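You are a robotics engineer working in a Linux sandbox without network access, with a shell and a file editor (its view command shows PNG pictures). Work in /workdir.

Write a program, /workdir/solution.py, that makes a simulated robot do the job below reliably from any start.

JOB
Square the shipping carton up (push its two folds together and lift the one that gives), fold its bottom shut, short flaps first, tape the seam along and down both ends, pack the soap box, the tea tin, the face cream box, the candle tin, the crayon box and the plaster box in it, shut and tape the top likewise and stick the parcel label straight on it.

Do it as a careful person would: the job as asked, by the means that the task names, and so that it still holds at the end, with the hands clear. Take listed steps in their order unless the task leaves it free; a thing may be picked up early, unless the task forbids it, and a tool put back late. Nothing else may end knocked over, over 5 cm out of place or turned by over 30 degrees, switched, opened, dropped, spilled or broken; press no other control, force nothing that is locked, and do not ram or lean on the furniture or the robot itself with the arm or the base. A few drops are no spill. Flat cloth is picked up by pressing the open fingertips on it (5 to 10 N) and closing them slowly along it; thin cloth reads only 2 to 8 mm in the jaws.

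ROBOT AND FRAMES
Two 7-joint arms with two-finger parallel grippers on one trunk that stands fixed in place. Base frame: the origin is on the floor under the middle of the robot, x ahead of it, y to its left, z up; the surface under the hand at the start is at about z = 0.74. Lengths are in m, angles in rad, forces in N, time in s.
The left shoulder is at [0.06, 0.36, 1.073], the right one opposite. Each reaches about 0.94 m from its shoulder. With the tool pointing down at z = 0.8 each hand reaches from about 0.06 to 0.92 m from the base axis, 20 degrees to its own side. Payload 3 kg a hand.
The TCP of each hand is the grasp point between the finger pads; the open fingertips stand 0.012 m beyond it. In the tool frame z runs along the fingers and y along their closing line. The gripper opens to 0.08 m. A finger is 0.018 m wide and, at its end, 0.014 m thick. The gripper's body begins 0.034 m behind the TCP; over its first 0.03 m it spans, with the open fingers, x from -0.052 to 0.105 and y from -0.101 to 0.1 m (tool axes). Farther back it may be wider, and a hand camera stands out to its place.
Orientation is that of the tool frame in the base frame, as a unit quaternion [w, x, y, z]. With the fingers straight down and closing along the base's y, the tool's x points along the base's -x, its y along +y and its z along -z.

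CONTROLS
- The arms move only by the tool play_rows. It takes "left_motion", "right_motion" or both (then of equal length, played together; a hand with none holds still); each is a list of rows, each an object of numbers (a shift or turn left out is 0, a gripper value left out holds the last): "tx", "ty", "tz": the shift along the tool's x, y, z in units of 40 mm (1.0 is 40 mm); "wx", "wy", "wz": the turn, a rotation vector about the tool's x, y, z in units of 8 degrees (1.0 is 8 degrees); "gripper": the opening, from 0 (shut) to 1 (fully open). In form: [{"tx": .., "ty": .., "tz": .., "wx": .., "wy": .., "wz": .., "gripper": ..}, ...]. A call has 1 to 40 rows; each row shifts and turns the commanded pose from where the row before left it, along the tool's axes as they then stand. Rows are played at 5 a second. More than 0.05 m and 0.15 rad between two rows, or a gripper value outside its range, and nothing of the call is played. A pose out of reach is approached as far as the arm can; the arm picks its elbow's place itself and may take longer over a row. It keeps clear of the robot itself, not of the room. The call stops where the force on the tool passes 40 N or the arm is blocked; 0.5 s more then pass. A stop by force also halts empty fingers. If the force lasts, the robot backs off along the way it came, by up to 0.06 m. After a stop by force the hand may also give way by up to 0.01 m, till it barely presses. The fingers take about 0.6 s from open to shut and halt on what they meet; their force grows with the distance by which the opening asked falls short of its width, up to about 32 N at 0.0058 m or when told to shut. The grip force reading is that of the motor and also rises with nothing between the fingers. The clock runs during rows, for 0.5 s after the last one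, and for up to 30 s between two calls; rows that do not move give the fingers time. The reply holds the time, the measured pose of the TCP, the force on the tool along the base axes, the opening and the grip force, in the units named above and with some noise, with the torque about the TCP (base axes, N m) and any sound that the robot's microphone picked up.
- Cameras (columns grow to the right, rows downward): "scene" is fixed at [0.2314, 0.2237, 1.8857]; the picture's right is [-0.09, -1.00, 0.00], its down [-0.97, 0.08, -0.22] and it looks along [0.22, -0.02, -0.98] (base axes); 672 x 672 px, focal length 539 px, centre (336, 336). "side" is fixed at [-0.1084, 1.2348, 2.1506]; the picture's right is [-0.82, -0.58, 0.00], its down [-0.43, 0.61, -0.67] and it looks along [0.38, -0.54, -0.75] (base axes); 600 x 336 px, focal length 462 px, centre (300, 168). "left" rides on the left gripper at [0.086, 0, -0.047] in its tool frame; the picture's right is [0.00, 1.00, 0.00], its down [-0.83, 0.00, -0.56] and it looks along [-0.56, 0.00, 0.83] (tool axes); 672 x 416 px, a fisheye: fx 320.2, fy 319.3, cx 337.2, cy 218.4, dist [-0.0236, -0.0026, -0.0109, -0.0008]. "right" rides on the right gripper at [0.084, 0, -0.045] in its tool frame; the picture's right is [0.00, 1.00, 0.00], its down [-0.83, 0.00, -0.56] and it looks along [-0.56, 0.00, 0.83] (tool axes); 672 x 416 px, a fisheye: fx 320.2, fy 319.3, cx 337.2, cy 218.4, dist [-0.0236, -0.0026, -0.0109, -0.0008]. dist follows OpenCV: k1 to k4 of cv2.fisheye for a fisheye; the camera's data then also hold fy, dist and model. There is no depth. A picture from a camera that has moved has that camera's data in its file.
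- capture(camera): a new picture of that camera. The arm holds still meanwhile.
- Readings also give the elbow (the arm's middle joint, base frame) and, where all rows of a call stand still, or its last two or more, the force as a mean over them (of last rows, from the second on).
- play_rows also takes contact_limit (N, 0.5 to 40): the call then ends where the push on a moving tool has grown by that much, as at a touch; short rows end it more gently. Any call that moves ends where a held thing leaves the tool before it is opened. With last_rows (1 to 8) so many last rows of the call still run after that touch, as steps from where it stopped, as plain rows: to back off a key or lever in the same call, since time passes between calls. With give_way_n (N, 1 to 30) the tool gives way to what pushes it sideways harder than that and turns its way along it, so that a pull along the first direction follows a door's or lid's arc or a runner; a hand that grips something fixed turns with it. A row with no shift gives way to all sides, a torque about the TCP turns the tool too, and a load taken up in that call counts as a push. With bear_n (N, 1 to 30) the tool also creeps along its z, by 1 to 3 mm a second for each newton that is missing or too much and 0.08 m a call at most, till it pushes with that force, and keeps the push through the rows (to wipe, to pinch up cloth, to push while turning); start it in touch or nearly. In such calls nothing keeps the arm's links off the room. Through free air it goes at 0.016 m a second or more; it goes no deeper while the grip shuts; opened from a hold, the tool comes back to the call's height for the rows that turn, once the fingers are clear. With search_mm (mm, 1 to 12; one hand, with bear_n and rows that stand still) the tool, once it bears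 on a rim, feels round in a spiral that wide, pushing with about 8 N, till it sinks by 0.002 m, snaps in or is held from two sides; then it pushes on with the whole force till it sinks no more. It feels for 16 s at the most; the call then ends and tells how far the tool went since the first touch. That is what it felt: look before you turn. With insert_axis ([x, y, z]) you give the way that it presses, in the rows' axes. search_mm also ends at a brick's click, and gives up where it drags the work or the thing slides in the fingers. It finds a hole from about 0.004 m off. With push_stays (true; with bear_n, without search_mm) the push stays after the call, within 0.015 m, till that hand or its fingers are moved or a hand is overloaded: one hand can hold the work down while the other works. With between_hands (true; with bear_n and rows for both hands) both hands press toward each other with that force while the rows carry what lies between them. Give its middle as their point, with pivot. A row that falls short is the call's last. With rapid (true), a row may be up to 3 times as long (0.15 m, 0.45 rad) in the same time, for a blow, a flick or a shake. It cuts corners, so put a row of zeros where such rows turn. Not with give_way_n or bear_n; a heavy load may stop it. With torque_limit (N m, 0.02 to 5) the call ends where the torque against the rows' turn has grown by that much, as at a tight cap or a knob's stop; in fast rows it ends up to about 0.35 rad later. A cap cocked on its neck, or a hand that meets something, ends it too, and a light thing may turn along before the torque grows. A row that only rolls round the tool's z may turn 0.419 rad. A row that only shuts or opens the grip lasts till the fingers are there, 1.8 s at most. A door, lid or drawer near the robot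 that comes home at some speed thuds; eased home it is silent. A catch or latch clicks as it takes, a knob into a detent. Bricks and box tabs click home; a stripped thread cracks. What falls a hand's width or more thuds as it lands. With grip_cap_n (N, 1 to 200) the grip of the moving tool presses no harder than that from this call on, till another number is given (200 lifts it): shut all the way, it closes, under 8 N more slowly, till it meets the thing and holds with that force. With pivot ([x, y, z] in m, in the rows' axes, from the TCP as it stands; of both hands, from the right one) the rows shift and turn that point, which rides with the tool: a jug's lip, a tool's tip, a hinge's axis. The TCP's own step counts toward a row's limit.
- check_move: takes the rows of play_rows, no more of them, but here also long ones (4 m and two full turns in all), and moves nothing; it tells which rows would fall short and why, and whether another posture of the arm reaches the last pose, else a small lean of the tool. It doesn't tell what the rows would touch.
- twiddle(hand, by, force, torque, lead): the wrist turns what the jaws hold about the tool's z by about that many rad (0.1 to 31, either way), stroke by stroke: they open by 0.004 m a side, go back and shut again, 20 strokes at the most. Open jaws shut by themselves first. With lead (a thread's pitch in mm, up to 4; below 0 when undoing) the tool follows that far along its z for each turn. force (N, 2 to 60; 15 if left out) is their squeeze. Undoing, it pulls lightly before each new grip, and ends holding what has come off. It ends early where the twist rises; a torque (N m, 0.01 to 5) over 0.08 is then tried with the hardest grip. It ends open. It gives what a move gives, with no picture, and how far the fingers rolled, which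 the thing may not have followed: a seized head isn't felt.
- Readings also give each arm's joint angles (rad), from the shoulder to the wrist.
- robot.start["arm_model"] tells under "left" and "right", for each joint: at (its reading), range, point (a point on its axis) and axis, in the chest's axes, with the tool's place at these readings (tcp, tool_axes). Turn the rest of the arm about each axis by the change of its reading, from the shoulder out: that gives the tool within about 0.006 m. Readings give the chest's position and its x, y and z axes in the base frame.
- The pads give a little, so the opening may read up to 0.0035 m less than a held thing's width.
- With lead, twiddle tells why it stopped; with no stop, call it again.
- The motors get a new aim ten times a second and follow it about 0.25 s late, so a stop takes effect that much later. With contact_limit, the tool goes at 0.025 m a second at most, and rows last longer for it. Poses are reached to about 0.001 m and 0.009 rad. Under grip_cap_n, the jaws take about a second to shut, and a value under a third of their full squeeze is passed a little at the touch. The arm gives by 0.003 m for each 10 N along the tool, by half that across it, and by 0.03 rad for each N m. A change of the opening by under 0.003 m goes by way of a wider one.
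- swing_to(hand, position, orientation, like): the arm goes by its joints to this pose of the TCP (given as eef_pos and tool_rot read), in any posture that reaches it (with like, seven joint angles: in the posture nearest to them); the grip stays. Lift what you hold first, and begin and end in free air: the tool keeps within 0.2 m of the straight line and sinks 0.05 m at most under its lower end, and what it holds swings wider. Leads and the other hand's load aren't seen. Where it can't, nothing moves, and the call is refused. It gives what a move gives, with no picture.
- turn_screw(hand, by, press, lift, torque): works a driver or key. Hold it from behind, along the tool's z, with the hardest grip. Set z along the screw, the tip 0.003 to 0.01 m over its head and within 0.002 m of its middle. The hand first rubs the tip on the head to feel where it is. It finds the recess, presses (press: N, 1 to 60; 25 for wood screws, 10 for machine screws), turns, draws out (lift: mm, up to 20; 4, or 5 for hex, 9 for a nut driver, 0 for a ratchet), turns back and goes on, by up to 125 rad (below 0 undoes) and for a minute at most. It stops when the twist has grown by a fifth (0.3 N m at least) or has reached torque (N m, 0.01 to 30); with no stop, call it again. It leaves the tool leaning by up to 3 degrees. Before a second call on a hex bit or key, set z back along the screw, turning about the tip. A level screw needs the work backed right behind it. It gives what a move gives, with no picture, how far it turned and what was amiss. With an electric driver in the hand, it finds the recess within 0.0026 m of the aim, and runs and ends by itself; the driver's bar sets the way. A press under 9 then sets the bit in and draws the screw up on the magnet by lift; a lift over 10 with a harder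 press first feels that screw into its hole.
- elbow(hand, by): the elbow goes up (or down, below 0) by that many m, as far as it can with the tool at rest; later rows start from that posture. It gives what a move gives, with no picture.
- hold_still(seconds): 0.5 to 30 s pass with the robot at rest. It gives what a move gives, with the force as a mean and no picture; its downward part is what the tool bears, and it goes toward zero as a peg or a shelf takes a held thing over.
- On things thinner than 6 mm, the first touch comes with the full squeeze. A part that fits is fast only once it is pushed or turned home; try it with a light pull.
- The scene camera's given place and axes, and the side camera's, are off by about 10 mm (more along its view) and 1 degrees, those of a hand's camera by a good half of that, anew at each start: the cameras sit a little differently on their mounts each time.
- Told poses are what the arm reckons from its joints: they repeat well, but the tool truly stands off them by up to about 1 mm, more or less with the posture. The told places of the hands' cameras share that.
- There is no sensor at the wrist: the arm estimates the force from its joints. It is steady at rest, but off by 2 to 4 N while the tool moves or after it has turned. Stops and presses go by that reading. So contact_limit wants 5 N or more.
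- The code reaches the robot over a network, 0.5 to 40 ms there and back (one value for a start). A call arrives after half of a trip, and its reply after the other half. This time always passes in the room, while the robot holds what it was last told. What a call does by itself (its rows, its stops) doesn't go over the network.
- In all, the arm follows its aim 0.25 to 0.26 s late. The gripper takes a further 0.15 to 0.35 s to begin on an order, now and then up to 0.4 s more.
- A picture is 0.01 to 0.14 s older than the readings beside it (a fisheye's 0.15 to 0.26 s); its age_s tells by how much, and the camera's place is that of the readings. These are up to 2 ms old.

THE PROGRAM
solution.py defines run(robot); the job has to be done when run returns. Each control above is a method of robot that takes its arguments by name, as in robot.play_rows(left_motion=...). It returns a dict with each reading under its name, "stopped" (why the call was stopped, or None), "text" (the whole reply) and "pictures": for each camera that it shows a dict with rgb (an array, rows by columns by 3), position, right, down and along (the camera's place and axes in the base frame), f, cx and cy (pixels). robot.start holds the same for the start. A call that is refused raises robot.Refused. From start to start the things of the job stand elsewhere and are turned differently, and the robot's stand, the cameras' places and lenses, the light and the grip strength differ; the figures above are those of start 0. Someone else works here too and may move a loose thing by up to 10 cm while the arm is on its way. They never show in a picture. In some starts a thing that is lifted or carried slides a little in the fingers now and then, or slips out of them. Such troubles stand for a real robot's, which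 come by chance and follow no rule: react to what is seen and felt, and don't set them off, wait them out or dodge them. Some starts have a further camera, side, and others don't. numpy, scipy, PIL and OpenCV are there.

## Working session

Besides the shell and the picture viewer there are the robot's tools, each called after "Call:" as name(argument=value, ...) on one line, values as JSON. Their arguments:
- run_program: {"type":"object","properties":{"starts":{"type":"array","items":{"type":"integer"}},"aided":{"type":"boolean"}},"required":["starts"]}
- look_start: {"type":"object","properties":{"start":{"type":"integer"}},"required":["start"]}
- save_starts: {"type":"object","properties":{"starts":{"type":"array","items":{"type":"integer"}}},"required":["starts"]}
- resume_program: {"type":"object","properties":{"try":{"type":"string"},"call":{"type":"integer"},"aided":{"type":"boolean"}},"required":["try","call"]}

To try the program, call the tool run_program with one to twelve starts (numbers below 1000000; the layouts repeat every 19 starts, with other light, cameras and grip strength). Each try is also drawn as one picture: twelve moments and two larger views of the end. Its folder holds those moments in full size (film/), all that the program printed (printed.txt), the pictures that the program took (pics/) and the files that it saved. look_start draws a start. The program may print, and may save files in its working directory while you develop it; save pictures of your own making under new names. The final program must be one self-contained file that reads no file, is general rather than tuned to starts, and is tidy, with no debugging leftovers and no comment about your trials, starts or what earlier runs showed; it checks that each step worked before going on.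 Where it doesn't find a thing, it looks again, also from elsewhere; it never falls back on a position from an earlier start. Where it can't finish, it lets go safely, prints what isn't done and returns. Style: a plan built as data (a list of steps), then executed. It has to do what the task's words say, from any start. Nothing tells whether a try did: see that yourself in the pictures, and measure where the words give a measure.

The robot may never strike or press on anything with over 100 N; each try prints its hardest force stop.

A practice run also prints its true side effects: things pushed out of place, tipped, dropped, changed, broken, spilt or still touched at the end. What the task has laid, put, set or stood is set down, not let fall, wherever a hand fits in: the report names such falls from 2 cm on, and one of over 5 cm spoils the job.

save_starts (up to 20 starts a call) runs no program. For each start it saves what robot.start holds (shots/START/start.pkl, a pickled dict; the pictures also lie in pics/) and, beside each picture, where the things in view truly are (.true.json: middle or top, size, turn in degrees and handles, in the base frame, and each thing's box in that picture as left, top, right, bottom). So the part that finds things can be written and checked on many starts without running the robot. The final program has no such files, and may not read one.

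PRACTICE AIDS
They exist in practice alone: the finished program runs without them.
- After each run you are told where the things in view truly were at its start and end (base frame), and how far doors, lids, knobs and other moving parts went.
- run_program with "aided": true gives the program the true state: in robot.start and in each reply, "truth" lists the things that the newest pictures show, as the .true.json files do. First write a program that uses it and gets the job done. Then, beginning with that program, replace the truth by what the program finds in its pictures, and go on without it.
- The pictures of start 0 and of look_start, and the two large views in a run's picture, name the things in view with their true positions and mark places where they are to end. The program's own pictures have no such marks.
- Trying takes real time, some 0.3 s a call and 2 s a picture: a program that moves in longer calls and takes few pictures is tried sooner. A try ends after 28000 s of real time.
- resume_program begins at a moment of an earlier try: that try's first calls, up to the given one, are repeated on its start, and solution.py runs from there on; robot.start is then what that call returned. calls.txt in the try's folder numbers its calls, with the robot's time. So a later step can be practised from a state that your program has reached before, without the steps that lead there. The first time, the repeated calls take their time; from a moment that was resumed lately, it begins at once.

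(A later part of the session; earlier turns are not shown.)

```bash
cd /workdir && cat src/a_base.py src/b_arm.py
```

```text
"""Sets up a flat shipping carton, tapes its bottom, packs it, tapes its top and labels it.

The file has four parts: geometry, motion (Arm, Rig), sight (View, Eyes) and the job, whose
steps are listed in PLAN at the end.  Poses are 4 x 4 matrices in the base frame, lengths are
in metres, and angles are in degrees except for joint angles.
"""
import itertools
import math
from collections import namedtuple

import cv2
import numpy as np
from scipy.ndimage import maximum_filter1d
from scipy.optimize import least_squares
from scipy.spatial.transform import Rotation

# ---------------------------------------------------------------------------- geometry

X, Y, Z = np.eye(3)
HANDS = ("left", "right")
inv, norm = np.linalg.inv, np.linalg.norm


class Trouble(Exception):
    """A step did not come out as it should."""


def vec(*values):
    return np.array(values, float)


def unit(v):
    return v / norm(v, axis=-1, keepdims=True)


def sin(angle):
    return np.sin(np.radians(angle))


def cos(angle):
    return np.cos(np.radians(angle))


def pose(position=(0, 0, 0), rotation=np.eye(3)):
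    matrix = np.eye(4)
    matrix[:3, :3], matrix[:3, 3] = rotation, position
    return matrix


def shift(x=0.0, y=0.0, z=0.0):
    return pose((x, y, z))


def turn(axis, angle):
    return pose(rotation=Rotation.from_rotvec(axis * math.radians(angle)).as_matrix())


def level(x, y, z, yaw):
    """An upright frame, turned about the vertical."""
    return shift(x, y, z) @ turn(Z, yaw)


def axes(z, x):
    """The frame with this z axis whose x axis lies nearest to x."""
    z = unit(z)
    x = unit(x - z * (x @ z))
    return pose(rotation=np.column_stack([x, np.cross(z, x), z]))


def yaw_of(frame):
    return math.degrees(math.atan2(frame[1, 0], frame[0, 0]))


def wrap(angle, period=360):
    return (angle + period / 2) % period - period / 2


def apply(frame, points):
    return np.asarray(points) @ frame[:3, :3].T + frame[:3, 3]


def apart(a, b):
    """The distance and the angle between two poses."""
    cosine = (np.trace(a[:3, :3].T @ b[:3, :3]) - 1) / 2
    return norm(a[:3, 3] - b[:3, 3]), math.degrees(math.acos(np.clip(cosine, -1, 1)))


def between(a, b, share):
    swing = Rotation.from_matrix(a[:3, :3].T @ b[:3, :3]).as_rotvec()
    return pose(a[:3, 3] + share * (b[:3, 3] - a[:3, 3]),
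                a[:3, :3] @ Rotation.from_rotvec(swing * share).as_matrix())


def sweep(start, end, step):
    """Evenly spaced values from start to end, no farther apart than step."""
    return np.linspace(start, end, math.ceil(abs(end - start) / step) + 1)


class Box:
    """A solid between two corners of a frame."""

    def __init__(self, frame, low, high):
        low, high = vec(*low), vec(*high)
        self.frame, self.half = frame @ pose((low + high) / 2), np.abs(high - low) / 2

    def local(self, points):
        return (points - self.frame[:3, 3]) @ self.frame[:3, :3]

    def distance(self, points):
        beyond = np.abs(self.local(points)) - self.half
        return norm(np.maximum(beyond, 0), axis=-1) + np.minimum(beyond.max(-1), 0)

    def hides(self, eye, points):
        """Which of the points lie behind this box, as seen from the eye."""
        start, half = self.local(eye), np.maximum(self.half - 0.0012, 0.0002)
        way = self.local(points) - start + 1e-12
        a, b = (-half - start) / way, (half - start) / way
        enters, leaves = np.minimum(a, b).max(-1), np.maximum(a, b).min(-1)
        return (enters < leaves) & (enters < 1) & (leaves > 0)


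# ---------------------------------------------------------------------------- the things

TABLE = 0.74
TABLE_DEPTH, TABLE_WIDTH = 0.76, 1.2
TRAY_FLOOR = TABLE + 0.004

# The carton's inside.  Its frames have x along its length and y across it.
LENGTH, WIDTH, HEIGHT, CARD = 0.24, 0.17, 0.102, 0.0035
FLAT_TOP = 0.0125
LABEL_LENGTH, LABEL_WIDTH, FEEDER_TOP = 0.114, 0.076, TABLE + 0.075

# A pair of flaps: their outward direction, their hinges' distance from the middle and height
# over the rim, their length, and half their width.
Flaps = namedtuple("Flaps", "out hinge height length half")
SHORT = Flaps(X, (LENGTH + CARD) / 2, -0.004, 0.0815, 0.082)
LONG = Flaps(Y, (WIDTH + CARD) / 2, 0.0, 0.085, 0.12)
UPRIGHT_RIM = TABLE + CARD / 2 + HEIGHT
UPTURNED_RIM = TABLE + LONG.length + HEIGHT
FLOOR = TABLE + 0.0075

# The tape gun's frame: the middle of its handle, x toward the roller, z up as it lies.
GUN_HEIGHT = TABLE + 0.029
ROLL, ROLL_RADIUS, CORE_RADIUS = vec(0.130, 0.026, 0.024), 0.054, 0.037
ROLLER, ROLLER_RADIUS = vec(0.235, -0.033, 0), 0.012
BLADE = vec(0.2255, -0.006, 0)

# What is packed; row and side give its place along and across the carton.
Item = namedtuple("Item", "name colour size round row side")
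SOAP = Item("soap box", "yellow", (0.075, 0.048, 0.028), False, -1, 1)
TEA = Item("tea tin", "green", (0.050, 0.050, 0.042), True, 1, -1)
CREAM = Item("face cream box", "pink", (0.048, 0.048, 0.042), False, -1, -1)
CANDLE = Item("candle tin", "purple", (0.052, 0.052, 0.034), True, 0, -1)
CRAYONS = Item("crayon box", "orange", (0.078, 0.045, 0.020), False, 1, 1)
PLASTERS = Item("plaster box", "blue", (0.070, 0.044, 0.026), False, 0, 1)


# ---------------------------------------------------------------------------- motion

TIP, FINGER_WIDTH, FINGER, OPEN = 0.012, 0.018, 0.014, 0.08
DOWN = axes(-Z, -X)
ROW_TIME, TOP_SPEED, TOP_SPIN = 0.2, 0.24, 42


def beads(a, b, radius):
    """Balls (x, y, z, radius) in a row; the robot and its load are modelled by these."""
    count = int(norm(np.subtract(a, b)) / radius * 1.2) + 2
    return [(*centre, radius) for centre in np.linspace(a, b, count)]


def placed(frame, balls):
    return np.column_stack([apply(frame, balls[:, :3]), balls[:, 3]])


def clearance(balls, boxes):
    return np.min([(box.distance(balls[..., :3]) - balls[..., 3]).min(-1) for box in boxes], axis=0)


def spacing(one, two):
    a, b = one[..., :, None, :], two[..., None, :, :]
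    return (norm(a[..., :3] - b[..., :3], axis=-1) - a[..., 3] - b[..., 3]).min((-1, -2))


def hand_balls(opening=OPEN):
    fingers = [(0, side * (opening / 2 + y), z, radius) for side in (-1, 1)
               for y, z, radius in ((0.007, 0.002, 0.011), (0.016, -0.02, 0.013))]
    return np.array(fingers + beads((0, -0.08, -0.056), (0, 0.08, -0.056), 0.024)
                    + beads((0, -0.075, -0.08), (0, 0.075, -0.08), 0.031)
                    + [(-0.034, 0, -0.064, 0.024), (0.089, 0, -0.057, 0.017), (0.052, 0, -0.082, 0.014)])


def steps(start, path, speed=TOP_SPEED, spin=TOP_SPIN):
    """The poses, one for each row, that lead from start through the path."""
    return [between(a, b, share) for a, b in zip([start, *path], path)
            for share in np.linspace(0, 1, row_count(a, b, speed, spin) + 1)[1:]]


def row_count(a, b, speed, spin):
    distance, angle = apart(a, b)
    return max(1, math.ceil(max(distance / speed, angle / spin) / ROW_TIME - 1e-6))


class Arm:
    """A model of one arm, to foresee its joints.  Joints come as arrays of n postures by 7."""

    JOINTS = ((0, 0, 0), (0, 0, -90), (0, 0.316, 90), (0.0825, 0, 90),
              (-0.0825, 0.384, -90), (0, 0, 90), (0.088, 0, 90), (0, 0.207, 0))
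    LINKS = (beads((0, 0, -0.3), (0, 0, -0.05), 0.07),
             beads((0, 0, -0.07), (0, 0, 0.07), 0.06) + beads((0, -0.07, 0.03), (0, -0.16, 0), 0.06),
             beads((0, 0, -0.14), (0, 0, -0.07), 0.06) + beads((0.03, 0.03, -0.04), (0.08, 0.05, 0), 0.056),
             beads((0, 0, -0.06), (0, 0, 0.06), 0.056) + beads((-0.04, 0.04, 0.03), (-0.0825, 0.1, 0), 0.056),
             beads((0, 0, -0.28), (0, 0, -0.21), 0.056) + beads((0, 0.06, -0.17), (0, 0.085, -0.05), 0.032)
             + beads((0, 0.04, 0), (0, 0.08, 0), 0.05),
             beads((0, 0, -0.01), (0, 0, 0.015), 0.048) + beads((0.088, 0.04, 0), (0.088, -0.015, 0), 0.045),
             beads((0, 0, 0.03), (0, 0, 0.075), 0.043) + beads((0.03, 0.03, 0.082), (0.05, 0.05, 0.082), 0.024))

    def __init__(self, hand, model, chest):
        self.mirror = m = 1 if hand == "right" else -1
        self.signs = vec(m, 1, m, -1, m, -1, m)
        self.zeros = vec(0, 0, 0, 0, 0, 4, m, 4 - m) * math.pi / 4
        self.low, self.high = np.transpose(model["range"])
        self.shoulder = vec(*chest) + model["point"][0]
        self.offsets = [turn(X, twist) @ shift(a, 0, d) for a, d, twist in self.JOINTS]
        self.shape = np.concatenate(self.LINKS)
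        self.owner = [k for k, link in enumerate(self.LINKS) for _ in link]

    def frames(self, joints):
        angles = np.pad(joints * self.signs, ((0, 0), (0, 1))) + self.zeros
        spins = np.tile(np.eye(4), angles.shape + (1, 1))
        spins[..., 0, 0] = spins[..., 1, 1] = np.cos(angles)
        spins[..., 1, 0], spins[..., 0, 1] = np.sin(angles), -np.sin(angles)
        frame = pose(self.shoulder)
        for k, offset in enumerate(self.offsets):
            spins[:, k] = frame = frame @ offset @ spins[:, k]
        return spins

    def balls(self, joints, carried=np.zeros((0, 4))):
        """The links, and with them what is carried in the tool's frame."""
        shape = np.concatenate([self.shape, carried])
        frames = self.frames(joints)[:, self.owner + [7] * len(carried)]
        centres = np.einsum("nkij,kj->nki", frames[..., :3, :3], shape[:, :3]) + frames[..., :3, 3]
        return np.concatenate([centres, np.broadcast_to(shape[:, 3:], centres.shape[:2] + (1,))], -1)

    def margin(self, joints):
        return np.minimum(joints - self.low, self.high - joints).min(-1)

    def follow(self, joints, path):
        """The joints along a path, when they move as little as they can, and the worst miss."""
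        trail, miss = [], np.zeros(len(joints))
        for goal in path:
            for _ in range(3):
                frames = self.frames(joints)
                tool, spin = frames[:, 7], frames[:, :7, :3, 2] * self.signs[:, None]
                twist = goal[:3, :3] @ tool[:, :3, :3].transpose(0, 2, 1)
                twist = (twist - twist.transpose(0, 2, 1))[:, (2, 0, 1), (1, 2, 0)] / 2
                error = np.concatenate([goal[:3, 3] - tool[:, :3, 3], twist], 1)
                rates = np.concatenate([np.cross(spin, tool[:, None, :3, 3] - frames[:, :7, :3, 3]), spin], 2)
                for _ in range(2):
                    damped = rates.transpose(0, 2, 1) @ rates + 1e-4 * np.eye(6)
                    change = (rates @ np.linalg.solve(damped, error[..., None]))[..., 0]
                    rates[(joints + change < self.low) | (joints + change > self.high)] = 0
                change /= np.maximum(1, np.abs(change).max(1, keepdims=True) / 0.4)
                joints = np.clip(joints + change, self.low, self.high)
            miss = np.maximum(miss, norm(error, axis=1))
            trail.append(joints)
        return np.array(trail), miss

    def postures(self, tool):
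        """Postures all round the elbow's circle that put the tool at this pose."""
        m, z = self.mirror, tool[:3, 2]
        q7 = np.linspace(self.low[6], self.high[6], 400)
        x6 = -np.cos(q7)[:, None] * tool[:3, 0] + np.sin(m * q7)[:, None] * tool[:3, 1]
        wrist = tool[:3, 3] - 0.207 * z - 0.088 * x6 - self.shoulder
        span, way = norm(wrist, axis=1), unit(wrist)
        upper, fore = math.hypot(0.316, 0.0825), math.hypot(0.384, 0.0825)
        found = []
        with np.errstate(invalid="ignore"):
            at_wrist, at_shoulder = (np.arccos((a * a + span ** 2 - b * b) / (2 * a * span)) + math.asin(0.0825 / a)
                                     for a, b in ((fore, upper), (upper, fore)))
            aside, ahead = (way * x6).sum(1), way @ z
            for flip in (1, -1):
                q6 = np.arctan2(aside, ahead) + flip * np.arccos(np.cos(at_wrist) / np.hypot(aside, ahead))
                z5 = np.cos(q6)[:, None] * z + np.sin(q6)[:, None] * x6
                z4, z6 = unit(np.cross(way, z5)), np.cross(x6, z)
                z3 = np.cos(at_shoulder)[:, None] * way - np.sin(at_shoulder)[:, None] * np.cross(z4, way)
                q5 = np.arctan2((np.cross(z4, z6) * z5).sum(1), (z4 * z6).sum(1))
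                for lean in (1, -1):
                    q1 = np.arctan2(lean * z3[:, 1], lean * z3[:, 0])
                    z2 = np.column_stack([-np.sin(q1), np.cos(q1), 0 * q1])
                    q3 = np.arctan2((np.cross(z2, z4) * z3).sum(1), (z2 * z4).sum(1))
                    found.append(np.column_stack([m * q1, lean * np.arccos(z3[:, 2]), m * q3,
                                                  at_wrist + at_shoulder, m * q5, q6, q7]))
            found = np.concatenate(found)
            return found[(self.margin(found) > 0) & (np.abs(found[:, 2]) < 1.6)]


# How a hand gets somewhere: rows, a swing (pose, joints) or None, more rows; the joints foreseen.
Way = namedtuple("Way", "strain before swing after trail")


class Rig:
    """Moves the hands through poses given in the base frame."""

    def __init__(self, robot):
        self.robot, self.reply = robot, robot.start
        self.arms = {h: Arm(h, robot.start["arm_model"][h], robot.start["chest position"]) for h in HANDS}
        self.aim = {hand: self.tool(hand) for hand in HANDS}
        self.load = {hand: np.zeros((0, 4)) for hand in HANDS}
        self.room = {"table": [Box(shift(z=TABLE), (-0.3, -1, -0.2), (1.3, 1.5, 0))]}
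        self.heard = []

    def tool(self, hand):
        w, x, y, z = self.reply[hand + "_tool_rot"]
        return pose(self.reply[hand + "_eef_pos"], Rotation.from_quat([x, y, z, w]).as_matrix())

    def joints(self, hand):
        return np.array([self.reply[hand + "_joint angles"]])

    def force(self, hand):
        return vec(*self.reply[hand + "_force"])

    def opening(self, hand):
        return self.reply[hand + "_opening"]

    def boxes(self, but=()):
        return [box for name, boxes in self.room.items() if name not in but for box in boxes]

    def carried(self, hand):
        return np.concatenate([hand_balls(self.opening(hand)), self.load[hand]])

    def body(self, hand, joints=None):
        return self.arms[hand].balls(self.joints(hand) if joints is None else joints, self.carried(hand))

    def note(self, reply):
        self.reply = reply
        for text in reply["text"].splitlines():
            if text.startswith("heard:"):
                self.heard += text[6:].replace(",", " ").split()

    def wait(self, seconds=0.5):
        self.note(self.robot.hold_still(seconds=seconds))

    def jaws(self, hand, opening):
        self.note(self.robot.play_rows(**{hand + "_motion": [{"gripper": min(opening / OPEN, 1)}]}))
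        return self.opening(hand)

    def play(self, poses, jaws=None, **options):
        """Plays a row for each pose.  False if it ended at a touch that was asked for."""
        count = max(map(len, poses.values()))
        for first in range(0, count, 40):
            motions = {}
            for hand, path in poses.items():
                rows = motions[hand + "_motion"] = []
                for k in range(first, min(first + 40, count)):
                    goal = path[min(k, len(path) - 1)]
                    step, self.aim[hand] = inv(self.aim[hand]) @ goal, goal
                    values = np.r_[step[:3, 3] / 0.04, Rotation.from_matrix(step[:3, :3]).as_rotvec(True) / 8]
                    rows.append(dict(zip(("tx", "ty", "tz", "wx", "wy", "wz"), values.tolist())))
                    if jaws and hand in jaws:
                        rows[-1]["gripper"] = min(jaws[hand] / OPEN, 1)
            self.note(self.robot.play_rows(**motions, **options))
            short = any(apart(self.tool(hand), self.aim[hand])[0] > 0.025 for hand in poses)
            if self.reply["stopped"] or short:
                self.aim.update({hand: self.tool(hand) for hand in poses})
                if "contact_limit" in options:
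                    return False
                raise Trouble(self.reply["stopped"] or "an arm fell short of its aim")
        return True

    def go(self, left=None, right=None, speed=TOP_SPEED, spin=TOP_SPIN, jaws=None, **options):
        """Moves straight from pose to pose; two hands keep in step."""
        paths = {hand: list(np.reshape(path, (-1, 4, 4)))
                 for hand, path in zip(HANDS, (left, right)) if path is not None}
        poses = {hand: [self.aim[hand]] for hand in paths}
        for k in range(max(map(len, paths.values()))):
            legs = {hand: (poses[hand][-1], path[min(k, len(path) - 1)]) for hand, path in paths.items()}
            count = max(row_count(a, b, speed, spin) for a, b in legs.values())
            for hand, (a, b) in legs.items():
                poses[hand] += [between(a, b, (n + 1) / count) for n in range(count)]
        return self.play({hand: path[1:] for hand, path in poses.items()}, jaws, **options)

    def rise(self, *hands, by=0.06, **options):
        self.go(**{hand: shift(z=by) @ self.aim[hand] for hand in hands}, **options)

    def reach(self, left=None, right=None, jaws=None):
        """Brings the hands through free air to where their paths begin, in postures that suit the paths."""
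        paths = {hand: list(np.reshape(path, (-1, 4, 4)))
                 for hand, path in zip(HANDS, (left, right)) if path is not None}
        ways = {hand: self.way(hand, path, len(paths) == 1) for hand, path in paths.items()}
        groups = [tuple(ways)]
        if len(ways) == 2:
            one, two = (self.body(hand, ways[hand].trail) for hand in HANDS)
            times = np.arange(max(len(one), len(two)))
            together = spacing(one[np.minimum(times, len(one) - 1)], two[np.minimum(times, len(two) - 1)])
            if together.min() < min(0.03, *together[[0, -1]]) - 0.005 or any(w.swing for w in ways.values()):
                left_first = min(spacing(one, two[0]).min(), spacing(one[-1], two).min())
                right_first = min(spacing(one[0], two).min(), spacing(one, two[-1]).min())
                groups = [("left",), ("right",)][::1 if left_first > right_first else -1]
        for group in groups:
            self.play({hand: ways[hand].before for hand in group}, jaws)
            for hand in group:
                if ways[hand].swing:
                    self.swing(hand, *ways[hand].swing)
                    if ways[hand].after:
                        self.play({hand: ways[hand].after})
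        for hand, path in paths.items():
            if apart(self.tool(hand), path[0])[0] > 0.005:
                self.wait()
            if apart(self.tool(hand), path[0])[0] > 0.005:
                self.aim[hand] = self.tool(hand)
                self.go(**{hand: path[0]})

    def swing(self, hand, goal, like):
        x, y, z, w = Rotation.from_matrix(goal[:3, :3]).as_quat().tolist()
        self.note(self.robot.swing_to(hand=hand, position=goal[:3, 3].tolist(), orientation=[w, x, y, z],
                                      like=like.tolist()))
        self.aim[hand] = self.tool(hand) if self.reply["stopped"] else goal
        if self.reply["stopped"]:
            raise Trouble(self.reply["stopped"])

    def strain(self, hand, trail, miss):
        """For each of n trails: 0 if it is followed well clear of the joints' ends and of the room."""
        arm = self.arms[hand]
        links = arm.balls(trail.reshape(-1, 7))[:, len(arm.LINKS[0]) + 4:]
        room = clearance(links, self.boxes(but=("carton",))).reshape(trail.shape[:2]).min(0)
        return (50 * np.maximum(miss - 0.002, 0) + np.maximum(0.1 - arm.margin(trail).min(0), 0)
                + 10 * np.maximum(0.02 - room, 0))

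    def crowding(self, hand, balls, alone):
        """0 if the balls, given along a way, keep clear of the room and of a hand that stays."""
        gaps = [clearance(balls[:, -len(self.carried(hand)):], self.boxes())]
        if alone:
            gaps.append(spacing(balls, self.body(HANDS[hand == "left"])[0]))
        return 10 * sum(max(min(0.025, *gap[[0, -1]]) - 0.003 - gap.min(), 0) for gap in gaps)

    def way(self, hand, path, alone):
        """The plainest way to the path's beginning that leaves the arm fit for the path."""
        arm, start, goal, now = self.arms[hand], self.aim[hand], path[0], self.joints(hand)
        path, best = steps(goal, path), Way(np.inf, *[None] * 4)
        for route in self.routes(start, goal):
            rows = steps(start, route)
            sweeps = np.array([placed(row, self.carried(hand)) for row in [start, *rows]])
            if self.crowding(hand, sweeps, alone) > min(best.strain, 0.3):
                continue
            trail, miss = arm.follow(now, [start] + rows + path)
            there = trail[:len(rows) + 1, 0]
            strain = self.strain(hand, trail[len(rows) // 3:], miss)[0] + self.crowding(hand, self.body(hand, there), alone)
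            strain += max(abs(there[-1, 2]) - 1.2, 0)
            if strain < best.strain - 0.01:
                best = Way(strain, rows, None, [], there)
            if strain < 0.03:
                return best
        for lift in (0, 0.08, 0.16):
            up, down = steps(start, [shift(z=lift) @ start]), steps(shift(z=lift) @ goal, [goal])
            ends = arm.postures(shift(z=lift) @ goal)
            if not len(ends):
                continue
            ends, rising = ends[::len(ends) // 60 + 1], arm.follow(now, up)[0]
            trail, miss = arm.follow(ends, down + path)
            swings = np.linspace(rising[-1], ends, 15)
            strains = (self.strain(hand, np.concatenate([swings[3:], trail]), miss)
                       + 0.02 * np.abs(trail[..., 2]).max(0) + 0.005 * norm(ends - now, axis=1))
            for k in np.argsort(strains)[:8]:
                there = np.concatenate([now, rising[:, 0], swings[:, k], trail[:len(down), k]])
                strain = strains[k] + self.crowding(hand, self.body(hand, there), alone)
                if strain < best.strain - 0.01:
                    best = Way(strain, up, (shift(z=lift) @ goal, ends[k]), down if lift else [], there)
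            if best.strain < 0.1:
                break
        if best.strain > 0.4:
            raise Trouble(f"the {hand} arm finds no clear way")
        return best

    @staticmethod
    def routes(start, goal):
        """Straight, then ever higher, then drawn in toward the robot; turning either way round."""
        spin = Rotation.from_matrix(goal[:3, :3] @ start[:3, :3].T).as_rotvec(True)[2]
        rounds = [0, -math.copysign(360, spin)][:1 + (abs(spin) > 50)]
        top = max(start[2, 3], goal[2, 3])
        for rise, draw in ((None, 0), (0, 0), (0.07, 0), (0.14, 0), (0.04, 0.12), (0.22, 0)):
            a, b = (end if rise is None else shift(z=top + rise - end[2, 3]) @ end for end in (start, goal))
            for extra in rounds:
                middle = [between(a, b, share) for share in (1 / 3, 2 / 3)]
                middle = [pose(m[:3, 3] - draw * X, turn(Z, extra * (k + 1) / 3)[:3, :3] @ m[:3, :3])
                          for k, m in enumerate(middle) if extra or draw]
                yield [a, *middle, b, goal][a[2, 3] < start[2, 3] + 1e-6:len(middle) + 3 - (b[2, 3] < goal[2, 3] + 1e-6)]
```

```bash
cd /workdir && cat src/c_view.py src/d_find.py
```

```text
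# ---------------------------------------------------------------------------- sight

# Colours as log(red / green) and log(blue / green), less the same for the table's wood.
COLOURS = {"wood": (0, 0), "grey": (-0.23, 0.37), "yellow": (-0.05, -0.62), "green": (-0.9, -0.03),
           "pink": (0.15, 0.48), "purple": (0.1, 0.95), "orange": (0.3, -0.5), "blue": (-0.7, 0.75)}


class View:
    """One picture of a hand's fisheye camera."""

    def __init__(self, picture, hand, robot_balls):
        self.hand, self.lens = hand, picture
        self.frame = pose(picture["position"]) @ axes(vec(*picture["along"]), vec(*picture["right"]))
        self.centre, self.focal = vec(picture["cx"], picture["cy"]), vec(picture["f"], picture["fy"])
        self.light = np.log(picture["rgb"].astype("f4") + 8)
        rows, columns = self.light.shape[:2]
        pixels = np.stack(np.meshgrid(np.arange(2, columns, 4), np.arange(2, rows, 4)), -1)
        rays, clear = self.rays(pixels), norm(pixels - self.centre, axis=-1) < 330
        for ball in robot_balls:
            way = ball[:3] - self.eye
            if norm(way) > ball[3] + 0.02:
                clear &= rays @ way < math.sqrt(way @ way - ball[3] ** 2)
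        clear[[0, -1]] = False
        self.clear = cv2.resize(clear.astype("f4"), (columns, rows), interpolation=cv2.INTER_NEAREST)
        smooth = cv2.GaussianBlur(self.light, (0, 0), 0.9)
        self.slopes = [cv2.Sobel(smooth, -1, 1 - k, k) / 8 for k in (0, 1)]
        self.masks = {}

    @property
    def eye(self):
        return self.frame[:3, 3]

    def correct(self, mount, wood):
        """Allows for how the camera sits on its mount, and sorts the pixels by colour."""
        self.frame = self.frame @ mount
        light = cv2.GaussianBlur(self.light, (0, 0), 0.8) - wood
        tint, shade = light[..., ::2] - light[..., 1:2], light.mean(-1)
        nearest = np.argmin([((tint - colour) ** 2).sum(-1) for colour in COLOURS.values()], axis=0)
        masks = {name: nearest == k for k, name in enumerate(COLOURS)}
        sample = (self.clear > 0) & (masks["wood"] | (masks["wood"].mean() < 0.03))
        shade -= np.median(shade[sample])
        masks["white"], masks["dark"] = masks["grey"] & (shade > 0.15), masks["grey"] & (shade <= 0.15)
        self.masks = {name: mask.astype("f4") for name, mask in masks.items()}
        return self

    def bent(self, angle):
        return 1 + sum(k * angle ** (2 * n + 2) for n, k in enumerate(self.lens["dist"]))

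    def pixels(self, points):
        local = (points - self.eye) @ self.frame[:3, :3]
        aside = norm(local[..., :2], axis=-1, keepdims=True) + 1e-12
        angle = np.minimum(np.arctan2(aside, local[..., 2:]), 1.4)
        return self.centre + self.focal * local[..., :2] / aside * angle * self.bent(angle)

    def rays(self, pixels):
        aside = (pixels - self.centre) / self.focal + 1e-9
        angle = seen = norm(aside, axis=-1, keepdims=True)
        for _ in range(6):
            angle = np.minimum(seen / self.bent(angle), 1.4)
        return np.concatenate([aside / seen * np.sin(angle), np.cos(angle)], -1) @ self.frame[:3, :3].T

    def sees(self, points, solids=()):
        seen = sample(self.clear, self.pixels(points)) > 0.9
        for solid in solids:
            seen &= ~solid.hides(self.eye, points)
        return seen

    def edge(self, pixels, normals):
        """From 0 to 1, how clearly an edge with the row's normal runs through each pixel."""
        right, down = (sample(slope, pixels) for slope in self.slopes)
        a, b = normals.T[:, :, None, None]
        step = np.maximum(norm(a * right + b * down, axis=-1) - 2 * norm(b * right - a * down, axis=-1), 0)
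        return step / (step + 0.04)


def sample(image, pixels):
    grid = np.float32(pixels if pixels.ndim == 3 else pixels[None])
    return cv2.remap(image, grid, None, cv2.INTER_LINEAR).reshape(pixels.shape[:-1] + image.shape[2:])


def oblong(x0, y0, x1, y1, z=0.0):
    return np.array([(x0, y0, z), (x1, y0, z), (x1, y1, z), (x0, y1, z)], float)


def disc(centre, radius):
    return centre + radius * np.array([(cos(a), sin(a), 0) for a in range(0, 360, 10)])


def line(a, b, step=0.005):
    """A straight edge, cut into short pieces."""
    points = np.linspace(a, b, math.ceil(norm(np.subtract(a, b)) / step - 1e-6) + 1)
    return np.stack([points[:-1], points[1:]], 1)


def outline(corners, step=0.005):
    return np.concatenate([line(a, b, step) for a, b in zip(corners, np.roll(corners, -1, 0))])


def fit(views, model, values, spans, rounds=(1, 0.35, 0.12, 0.04)):
    """Lays a model's edges on the pictures' edges; returns the values and how well they lie.

    model(*values) gives the pieces of its edges and the solids that may hide them.
    """
    values, spans = vec(*values), vec(*spans)
    ticks = np.linspace(-1, 1, {1: 41, 2: 21, 3: 13, 4: 7}[len(values)])
    grid, middle, quality = np.array(list(itertools.product(ticks, repeat=len(values)))), 60, 0.0
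    for share in rounds:
        pieces, solids = model(*values)
        nudged = [model(*(values + nudge))[0].mean(1) for nudge in np.diag(spans * share / 100)]
        score, count = np.zeros(len(grid)), 0
        for view in views:
            seen = view.sees(pieces.mean(1), solids)
            if not seen.any():
                continue
            pixels = view.pixels(pieces[seen].mean(1))
            along = unit(view.pixels(pieces[seen, 1]) - view.pixels(pieces[seen, 0]))
            normals = along[:, ::-1] * (-1, 1)
            rates = np.array([100 * ((view.pixels(n[seen]) - pixels) * normals).sum(1) for n in nudged])
            reach = np.abs(rates).sum(0) + 1e-6
            offsets = reach[:, None, None] * np.linspace(-1, 1, 2 * middle + 1)[:, None]
            edges = view.edge(pixels[:, None] + normals[:, None] * offsets, normals)
            edges = maximum_filter1d(edges, 2 * (middle // len(ticks) // 2) + 1, axis=1)
            index = np.rint(middle * (1 + grid @ rates / reach)).astype(int)
            score += edges[np.arange(len(edges)), index].sum(1)
            count += len(edges)
        if count:
            values, quality = values + grid[score.argmax()] * spans * share, score.max() / count
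    return values, quality


def fit_frame(views, frame, pieces, solids=(), reach=0.012, angle=5):
    """fit for a rigid thing that may have slid and turned on the table."""
    def model(x, y, yaw):
        placed = level(x, y, frame[2, 3], yaw)
        return apply(placed, pieces), [Box(placed @ s.frame, -s.half, s.half) for s in solids]

    (x, y, yaw), quality = fit(views, model, (*frame[:2, 3], yaw_of(frame)), (reach, reach, angle))
    return level(x, y, frame[2, 3], yaw), quality


class TopView:
    """The pictures laid onto a level plane."""

    def __init__(self, views, z, low=(0.1, -0.75), high=(1.1, 0.85), cell=0.004):
        self.views, self.z, self.cell = views, z, cell
        self.xs, self.ys = (np.arange(a, b, cell) for a, b in zip(low, high))
        self.points = np.stack(np.broadcast_arrays(self.xs, self.ys[:, None], z), -1)
        self.pixels = [view.pixels(self.points) for view in views]
        self.weights = [(sample(view.clear, pixels) > 0.9) / norm(self.points - view.eye, axis=-1) ** 6
                        for view, pixels in zip(views, self.pixels)]

    def blend(self, layers):
        return np.float32(sum(w * layer for w, layer in zip(self.weights, layers)) / (sum(self.weights) + 1e-9))

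    def colour(self, name):
        return self.blend(sample(view.masks[name], pixels) for view, pixels in zip(self.views, self.pixels))

    def strokes(self):
        """The edges, as the cosine and sine of twice their normals' angle."""
        layers = []
        for view, pixels in zip(self.views, self.pixels):
            shade = cv2.GaussianBlur(sample(view.light.mean(-1), pixels), (0, 0), 0.7)
            slope = (cv2.Sobel(shade, -1, 1, 0) + 1j * cv2.Sobel(shade, -1, 0, 1)) / 8
            layers.append(slope ** 2 / (np.abs(slope) ** 2 + 0.02 ** 2))
        parts = [self.blend(part(layer) for layer in layers) for part in (np.real, np.imag)]
        return [part - cv2.GaussianBlur(part, (0, 0), 5) for part in parts]

    def search(self, layers, kernels, yaws):
        """The frame at which kernels(yaw) agree best with the layers, and how well."""
        best = (None, -np.inf)
        for yaw in yaws:
            score = sum(cv2.filter2D(layer, -1, kernel, borderType=cv2.BORDER_CONSTANT)
                        for layer, kernel in zip(layers, kernels(yaw)))
            row, column = np.unravel_index(score.argmax(), score.shape)
            if score[row, column] > best[1]:
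                best = level(self.xs[column], self.ys[row], self.z, yaw), score[row, column]
        return best

    def find_patches(self, patches, yaws):
        """Searches for a pattern of (colour, weight, polygon); it scores each colour's share."""
        size = int(max(norm(shape[:, :2], axis=1).max() for _, _, shape in patches) / self.cell) + 2
        names = sorted({name for name, _, _ in patches})

        def kernels(yaw):
            drawn = {name: np.zeros((2 * size + 1,) * 2, "f4") for name in names}
            for name, weight, shape in patches:
                corners = np.int32(16 * (apply(turn(Z, yaw), shape)[:, :2] / self.cell + size))
                patch = cv2.fillPoly(np.zeros_like(drawn[name]), [corners], 1, shift=4)
                drawn[name] += weight * patch / patch.sum()
            return drawn.values()

        return self.search([self.colour(name) for name in names], kernels, yaws)

    def find_edges(self, pieces, yaws):
        size = int(norm(pieces[..., :2], axis=-1).max() / self.cell) + 3

        def kernels(yaw):
            turned = apply(turn(Z, yaw), pieces)
            columns, rows = np.rint(turned.mean(1)[:, :2] / self.cell + size).astype(int).T
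            along = unit(turned[:, 1] - turned[:, 0])
            drawn = np.zeros((2 * size + 1,) * 2, "c8")
            drawn[rows, columns] = -(along[:, 0] + 1j * along[:, 1]) ** 2 / len(pieces)
            return [cv2.GaussianBlur(part.copy(), (0, 0), 0.6) for part in (drawn.real, drawn.imag)]

        return self.search(self.strokes(), kernels, yaws)


def wood_colour(views):
    light = np.concatenate([view.light[view.clear > 0][::7] for view in views])
    warmth = light[:, 0] - light[:, 2]
    return np.median(light[warmth > np.percentile(warmth, 85) - 0.2], axis=0)


def camera_mounts(views):
    """How each hand's camera sits off its told place: rays to the same spot have to meet."""
    top, spots = TopView(views, TABLE + 0.04, (0.2, -0.65), (1.05, 0.8), 0.0012), []
    for view, pixels in zip(views, top.pixels):
        shade = cv2.normalize(np.exp(view.light.mean(-1) / 2), None, 0, 255, cv2.NORM_MINMAX)
        clear = sample(cv2.erode(view.clear, np.ones((13, 13))), pixels)
        keys, looks = cv2.SIFT_create(1500, contrastThreshold=0.02).detectAndCompute(
            np.uint8(sample(shade, pixels)), np.uint8(clear))
        points = sample(np.float32(top.points), np.array([key.pt for key in keys]) - 0.25)
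        spots.append((unit(points - view.eye) @ view.frame[:3, :3], looks))
    pairs = np.unique([(i, j, *spots[i][0][best.queryIdx], *spots[j][0][best.trainIdx])
                       for i, j in itertools.combinations(range(len(views)), 2)
                       for best, second in cv2.BFMatcher().knnMatch(spots[i][1], spots[j][1], k=2)
                       if best.distance < 0.72 * second.distance], axis=0)

    def mounts(values):
        return {hand: pose(v[:3], Rotation.from_rotvec(v[3:]).as_matrix())
                for hand, v in zip(HANDS, values.reshape(2, 6))}

    def meeting(values, pairs):
        """By how many pixels each pair of rays miss each other, and at what height."""
        mount = mounts(values)
        frames = np.array([view.frame @ mount[view.hand] for view in views])
        one, two = frames[pairs[:, :2].astype(int).T]
        a = np.einsum("nij,nj->ni", one[:, :3, :3], pairs[:, 2:5])
        b = np.einsum("nij,nj->ni", two[:, :3, :3], pairs[:, 5:])
        base, normal = two[:, :3, 3] - one[:, :3, 3], np.cross(a, b)
        far_a, far_b = ((np.cross(base, ray) * normal).sum(1) / (normal ** 2).sum(1) for ray in (b, a))
        miss = views[0].focal[0] * (base * unit(normal)).sum(1) / np.hypot(far_a, far_b)
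        return miss, one[:, 2, 3] + far_a * a[:, 2]

    values, usual = np.zeros(12), np.tile([0.006] * 3 + [0.008] * 3, 2)
    miss, height = meeting(values, pairs)
    pairs = pairs[(np.abs(miss) < 20) & (height > TABLE - 0.06) & (height < TABLE + 0.3)]
    if len(pairs) < 60:
        raise Trouble("the pictures show too little to set the hands' cameras by")
    for leeway in (4, 1, 0.4):
        values = least_squares(lambda v: np.r_[meeting(v, pairs)[0], 0.4 * v / usual], values,
                               loss="cauchy", f_scale=leeway, x_scale=usual).x
    return mounts(values)


def find_table(top):
    """The frame at the table's near left corner."""
    wood = top.colour("wood")

    def rise(profile):
        return np.convolve(profile, [1] * 8 + [-1] * 8, "same")

    ahead = rise(wood[np.abs(top.ys) < 0.4].mean(0))[top.xs < 0.6]
    aside = rise(wood[:, np.abs(top.xs - 0.6) < 0.15].mean(1))
    sides = np.interp(top.ys - TABLE_WIDTH, top.ys, aside) - aside
    return shift(top.xs[ahead.argmax()], top.ys[np.where(top.ys > 0.35, sides, 0).argmax()], TABLE)


def find_tray(top):
    inner, outer = oblong(-0.16, -0.095, 0.16, 0.095), oblong(-0.18, -0.115, 0.18, 0.115)
    frame, score = top.find_patches([("wood", -3, inner), ("wood", 2, outer), ("dark", 0.5, inner),
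                                     *((c, 4, inner) for c in ("yellow", "green", "pink", "purple"))],
                                    range(0, 180, 4))
    return frame if score > 0.5 else None


def find_leaflet(top):
    """The middle of the leaflet's foot, with x pointing under it."""
    frame, score = top.find_patches([("grey", 1, oblong(0, -0.21, 0.02, 0.21)),
                                     ("white", 0.5, oblong(0, -0.21, 0.15, 0.21)),
                                     ("wood", 1, oblong(-0.02, -0.21, 0, 0.21))], range(-30, 31, 2))
    return frame if score > 1.5 else None


GUN_EDGES = np.concatenate([outline(disc(ROLL, ROLL_RADIUS)), outline(disc(ROLL, CORE_RADIUS)),
                            *(line((-0.06, y, z), (0.055, y, z), 0.003)
                              for y in (-0.011, 0.011) for z in (-0.017, 0.017)),
                            line((-0.06, -0.011, 0.017), (-0.06, 0.011, 0.017), 0.002)])
GUN_SOLIDS = [Box(pose(), (-0.06, -0.011, -0.017), (0.06, 0.011, 0.017)),
              Box(pose(ROLL), (-0.04, -0.04, -0.048), (0.04, 0.04, 0))]


def find_gun(views, **area):
    top = TopView(views, GUN_HEIGHT + 0.02, **area)
    frame, score = top.find_patches([("blue", 1, disc(ROLL, CORE_RADIUS)), ("orange", 2, disc(ROLL, ROLL_RADIUS)),
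                                     ("orange", -1, disc(ROLL, CORE_RADIUS)),
                                     ("blue", 1, oblong(-0.06, -0.011, 0.06, 0.011))], range(0, 360, 4))
    if score < 1.6:
        return None
    frame[2, 3] = GUN_HEIGHT
    return fit_frame(views, frame, GUN_EDGES, GUN_SOLIDS)[0]


def find_label(views, z, **area):
    """The label's middle, with x along it and pointing away from the robot."""
    a, b = LABEL_LENGTH / 2, LABEL_WIDTH / 2
    paper = oblong(-a, -b, a, b)
    frame, score = TopView(views, z, **area).find_patches(
        [("white", 2, paper), ("white", -1.7, oblong(-a - 0.014, -b - 0.014, a + 0.014, b + 0.014))],
        range(-90, 90, 6))
    return fit_frame(views, frame, outline(paper, 0.003), reach=0.008)[0] if score > 0.45 else None


def flat_edges():
    """The flat carton from above, in the frame of the long wall that lies on the table."""
    left, joint, right = -LENGTH / 2, WIDTH - LENGTH / 2, WIDTH + LENGTH / 2
    pieces = []
    for flaps, a, b, z in ((SHORT, left, joint, 0.007), (LONG, joint, right, FLAT_TOP)):
        crease = HEIGHT / 2 + flaps.height
        edge = crease + flaps.length
        pieces += [line((a, y, z), (b, y, FLAT_TOP)) for y in (-edge, -crease, crease, edge)]
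        pieces += [line((a, -edge, z), (a, edge, z)), line((b, -edge, FLAT_TOP), (b, edge, FLAT_TOP))]
    return np.concatenate(pieces)


def find_flat(views, **area):
    frame, score = TopView(views, TABLE + 0.011, cell=0.003, **area).find_edges(flat_edges(), range(0, 360, 2))
    frame[2, 3] = TABLE
    frame, quality = fit_frame(views, frame, flat_edges(), reach=0.008, angle=2.5)
    return frame, score, quality
```

```bash
cd /workdir && cat src/f_job.py; cat dev/lib0.py
```

```text
# ---------------------------------------------------------------------------- the hands' poses
# Each is given in the frame of the thing worked on; side is -1 or 1 along the axis in question.


def fingertip(point, facing, x=0.0, y=0.0):
    """The pose that has the spot (x, y) of the plane through the fingertips' ends at point."""
    return pose(point) @ facing @ shift(-x, -y, -TIP)


def lifted(frame, by):
    return shift(z=by) @ frame


def stop_pose(press):
    """The left hand, with the sides of its fingers against the flat carton's left fold."""
    return fingertip((press - LENGTH / 2, 0, 0.0025), turn(Y, -4) @ DOWN, x=-FINGER_WIDTH / 2)


def raise_pose(angle, press):
    """The right hand, when the short walls stand at angle.

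    The outer finger's pad pushes and lifts the right fold; later the inner fingertip bears on
    the top.  On the way the left wall meets the left hand's body, which shifts the carton right.
    """
    slide = np.interp(angle, (54, 70, 90), (0, 0.0215, 0.0425))
    under = np.interp(angle, (2, 10, 60, 88), (0.0055, 0.007, 0.007, 0.0145))
    beyond = max(CARD * sin(angle) - 0.001, (CARD - 0.0104 * cos(angle)) / sin(angle))
    point = (LENGTH / 2 + slide + WIDTH * cos(angle) + beyond - press, 0, CARD + WIDTH * sin(angle) - under)
    return fingertip(point, turn(Y, 10) @ axes(-Z, -Y), y=-OPEN / 2)


def squeeze_pose(side, half, swing):
    """Open fingertips on a wall; both hands swing about the x axis to tumble the carton."""
    facing = turn(X, swing) @ turn(Y, 40 * side) @ axes(-Z, side * X)
    return fingertip(side * half * X, facing, x=-FINGER_WIDTH / 2)


def flap_point(flaps, side, angle, radius, outside=0.0):
    """A point on the middle line of a flap that is folded inward by angle."""
    out = side * flaps.out
    return (out * (flaps.hinge - radius * sin(angle) + outside * cos(angle))
            + Z * (flaps.height + radius * cos(angle) + outside * sin(angle)))


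def tuck_pose(side, angle):
    """An open hand whose inner finger folds a short flap."""
    radius = np.interp(angle, (0, 60, 90, 135), (0.05, 0.04, 0.032, 0.04))
    finger = OPEN / 2 + np.interp(angle, (85, 100), (FINGER, 0))
    return fingertip(flap_point(SHORT, side, angle, radius, CARD / 2) + side * finger * X + 0.026 * Y, axes(-Z, -Y))


def spread_pose(flaps, side, angle):
    """An open hand whose inner finger draws a flap outward."""
    point = flap_point(flaps, side, angle, 0.06, -CARD / 2) + side * flaps.out * OPEN / 2
    return fingertip(point, axes(-Z, flaps.out - X - Y))


def pin_pose():
    """The left hand, leaning away, with a finger on the end of each short flap."""
    return fingertip((0, -0.01, -0.002), turn(X, -35) @ axes(-Z, -Y), x=-FINGER_WIDTH / 2)


def push_pose(angle):
    """The shut right hand, leaning, on the edge and at last on the face of the near long flap."""
    radius = np.interp(angle, (45, 90), (LONG.length - 0.001, 0.06))
    lower = np.interp(angle, (45, 60), (0, FINGER - 0.001))
    return fingertip(flap_point(LONG, -1, angle, radius - lower, CARD / 2) + 0.066 * X,
                     turn(X, 45) @ axes(-Z, X), y=-lower)


def hold_pose(angle):
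    """The open left hand folds the far long flap with one finger, and ends with one on each flap."""
    finger = 0.03 + np.interp(angle, (75, 90), (FINGER, FINGER / 2))
    return fingertip(flap_point(LONG, 1, angle, 0.05, CARD / 2) + finger * Y - 0.06 * X, DOWN)


def brace_pose():
    """The left hand, leaning away, on the far flap beside the tape's track."""
    return fingertip((0, 0.072, CARD / 2), turn(X, -40) @ axes(-Z, Y), x=FINGER_WIDTH / 2)


GUN_GRIP = shift(0.045, 0, 0.010) @ turn(Y, -35) @ axes(-Z, X)
GUN_BALLS = np.array(beads((-0.045, 0, 0), (0.06, 0, 0), 0.02) + beads((0.18, -0.01, 0), ROLLER, 0.026)
                     + [(*point, 0.028) for point in disc(ROLL * (1, 1, 0), 0.03)[::6]])


def gun_pose(x, z, lean, part=ROLLER):
    """The upright gun with this part at (x, 0, z), leaning toward -x, the way it runs."""
    return shift(x, 0, z) @ turn(Y, -lean) @ axes(-Y, -Z) @ pose(-part)


def look_pose(target, bearing, slope, distance):
    """The hand whose camera faces along bearing and slope, and has the target above its fingers."""
    facing = turn(Z, bearing) @ turn(Y, slope - 64) @ DOWN
    eye = target - distance * vec(cos(bearing) * cos(slope), sin(bearing) * cos(slope), -sin(slope))
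    return pose(eye) @ facing @ shift(-0.085, 0, 0.046)
import math
import time
import cv2
import numpy as np
from scipy.spatial.transform import Rotation as Rot

TABLE = 0.74
X, Y, Z = np.eye(3)
HANDS = ("left", "right")
A = lambda *v: np.array(v, float)
rad = math.radians

def unit(v):
    v = np.asarray(v, float)
    return v / np.linalg.norm(v)

def turn(axis, deg):
    return Rot.from_rotvec(unit(axis) * rad(deg)).as_matrix()

def frame(z, x):
    z = unit(z); x = unit(np.asarray(x, float) - z * np.dot(x, z))
    return np.column_stack([x, np.cross(z, x), z])

def pose(p, R=np.eye(3)):
    T = np.eye(4); T[:3, :3] = R; T[:3, 3] = p
    return T

inv = np.linalg.inv
DOWN = frame(-Z, -X)

def between(a, b, s):
    w = Rot.from_matrix(a[:3, :3].T @ b[:3, :3]).as_rotvec()
    return pose(a[:3, 3] + s * (b[:3, 3] - a[:3, 3]), a[:3, :3] @ Rot.from_rotvec(w * s).as_matrix())

def gap(a, b):
    return np.linalg.norm(a[:3, 3] - b[:3, 3]), Rot.from_matrix(a[:3, :3].T @ b[:3, :3]).magnitude()

def row(a, b):
    d = inv(a) @ b
    v = np.r_[d[:3, 3] / 0.04, Rot.from_matrix(d[:3, :3]).as_rotvec() / rad(8)]
    return dict(zip(("tx", "ty", "tz", "wx", "wy", "wz"), map(float, v)))

STRICT = True
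class Halt(Exception): pass
def run(robot):
    try: main(robot)
    except Halt: pass

class Rig:
    def __init__(self, robot):
        self.robot = robot
        self.last = robot.start
        self.aim = {h: self.at(h) for h in HANDS}
    def at(self, h):
        w, x, y, z = self.last[h + "_tool_rot"]
        return pose(self.last[h + "_eef_pos"], Rot.from_quat([x, y, z, w]).as_matrix())
    def force(self, h):
        return np.array(self.last[h + "_force"])
    def joints(self, h):
        return np.array(self.last[h + "_joint angles"])
    def move(self, left=None, right=None, speed=0.2, spin=0.65, grip=None, **kw):
        ways = {h: ([w] if isinstance(w, np.ndarray) else list(w)) for h, w in (("left", left), ("right", right)) if w is not None}
        n = max(len(w) for w in ways.values())
        cur = {h: self.aim[h] for h in ways}
        steps = []
        for i in range(n):
            nxt = {h: w[min(i, len(w) - 1)] for h, w in ways.items()}
            k = max(1, max(math.ceil(max(gap(cur[h], nxt[h])[0] / (speed * .2), gap(cur[h], nxt[h])[1] / (spin * .2)) - 1e-6) for h in ways))
            steps += [{h: between(cur[h], nxt[h], (j + 1) / k) for h in ways} for j in range(k)]
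            cur = nxt
        for i in range(0, len(steps), 40):
            rows = {h: [] for h in ways}
            for s in steps[i:i + 40]:
                for h in ways:
                    r = row(self.aim[h], s[h])
                    if grip is not None and h in grip: r["gripper"] = grip[h] / 0.08
                    rows[h].append(r); self.aim[h] = s[h]
            self.last = self.robot.play_rows(**{h + "_motion": r for h, r in rows.items()}, **kw)
            if self.last["stopped"]:
                print("STOP", self.last["stopped"])
                for h in ways: self.aim[h] = self.at(h)
                if STRICT and not kw: self.say(); truth(self); self.shot('side'); raise Halt
                return False
        return True
    def grip(self, h, w, **kw):
        self.last = self.robot.play_rows(**{h + "_motion": [{"gripper": w / .08}]}, **kw)
        return self.last[h + "_opening"]
    def swing(self, h, T, like=None):
        x, y, z, w = Rot.from_matrix(T[:3, :3]).as_quat()
        kw = {} if like is None else {"like": [float(v) for v in like]}
        self.last = self.robot.swing_to(hand=h, position=T[:3, 3].tolist(), orientation=[w, x, y, z], **kw)
        self.aim[h] = self.at(h)
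    def still(self, s=0.5):
        self.last = self.robot.hold_still(seconds=s)
    def shot(self, cam):
        r = self.robot.capture(camera=cam)
        self.last = dict(self.last, truth=r.get("truth"))
        return r["pictures"][cam]
    def say(self, tag=""):
        for h in HANDS:
            g = gap(self.at(h), self.aim[h])
            print(f"{tag} t={self.last['t']:.1f} {h[0]} p={np.round(self.at(h)[:3,3],4)} err={g[0]*1000:.1f}mm/{math.degrees(g[1]):.1f} F={np.round(self.force(h),1)} op={self.last[h+'_opening']} q={np.round(self.joints(h),2)}")

CAM = pose([0.085, 0, -0.046], np.column_stack([[0, 1, 0], [-0.829, 0, -0.559], [-0.559, 0, 0.829]]))
def look_pose(eye, target, down):
    z = unit(np.asarray(target, float) - eye)
    d = unit(np.asarray(down, float) - z * np.dot(down, z))
    T = pose(eye, np.column_stack([np.cross(d, z), d, z])) @ inv(CAM)
    return pose(T[:3, 3], Rot.from_matrix(T[:3, :3]).as_matrix())

def truth(g, tag='', full=False):
    T = {e['name'].replace('shipping carton', 'C'): e for e in g.last.get('truth') or []}
    s = ' '.join(f"{''.join(w[0] for w in n.split()[1:])}={e['now']:g}" for n, e in sorted(T.items()) if 'now' in e)
    c = T.get('C') or T.get('C inside')
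    c = c and (c.get('centre', c.get('top')), c['yaw'], c.get('tilt'))
    print(f"{tag} t={g.last['t']:.1f} | {s} | {c} | FL={np.round(g.force('left'),1)} FR={np.round(g.force('right'),1)}", *[l for l in g.last['text'].split('\n') if 'sound' in l or 'heard' in l])
    return T
np.set_printoptions(suppress=True, linewidth=200)
import builtins
def print(*a, **k):
    with open('log.txt', 'a') as f: builtins.print(*a, file=f, **k)

def flat_pose(g):
    T = {e['name']: e for e in g.last['truth']}
    c = T['shipping carton inside']; e = turn(Z, c['yaw']) @ X
    if 'shipping carton' in T: C = A(*T['shipping carton']['centre'][:2], TABLE)
    else: C = A(*c['top'][:2], TABLE) + np.cross(Z, e) * 0.0445
    if 'shipping carton back wall' in T: e = unit(A(*T['shipping carton back wall']['pivot'][:2], TABLE) - C)
    return C, e

def wall(g):
    T = {e['name'][16:]: e for e in g.last['truth']}
    for n in ('left wall', 'right wall'):
        if n in T: return T[n]['now']
    return 180 - T['back wall']['now']
def shift(T, v): return pose(v) @ T

def thing(g, name):
    for e in g.last.get('truth') or []:
        if e['name'] == name: return e
def side(e, sg, s, phi=0, beta=50):
    d = turn(e, phi) @ -Z
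    z = -sg * e * math.cos(rad(beta)) + d * math.sin(rad(beta))
    return pose(sg * e * s, frame(z, sg * e)) @ pose([.009, 0, -.012])
def both(g, f, args, **kw):
    return g.move(left=[f(-1, *np.atleast_1d(a)) for a in args], right=[f(1, *np.atleast_1d(a)) for a in args], **kw)
GRIP = pose([.045, 0, -.016], DOWN)
def gun(p, t, lam):
    u = -Z * math.cos(rad(lam)) - t * math.sin(rad(lam)); v = -t * math.cos(rad(lam)) + Z * math.sin(rad(lam))
    return pose(p, np.column_stack([u, v, np.cross(u, v)])) @ pose([-.235, .033, 0]) @ GRIP
```

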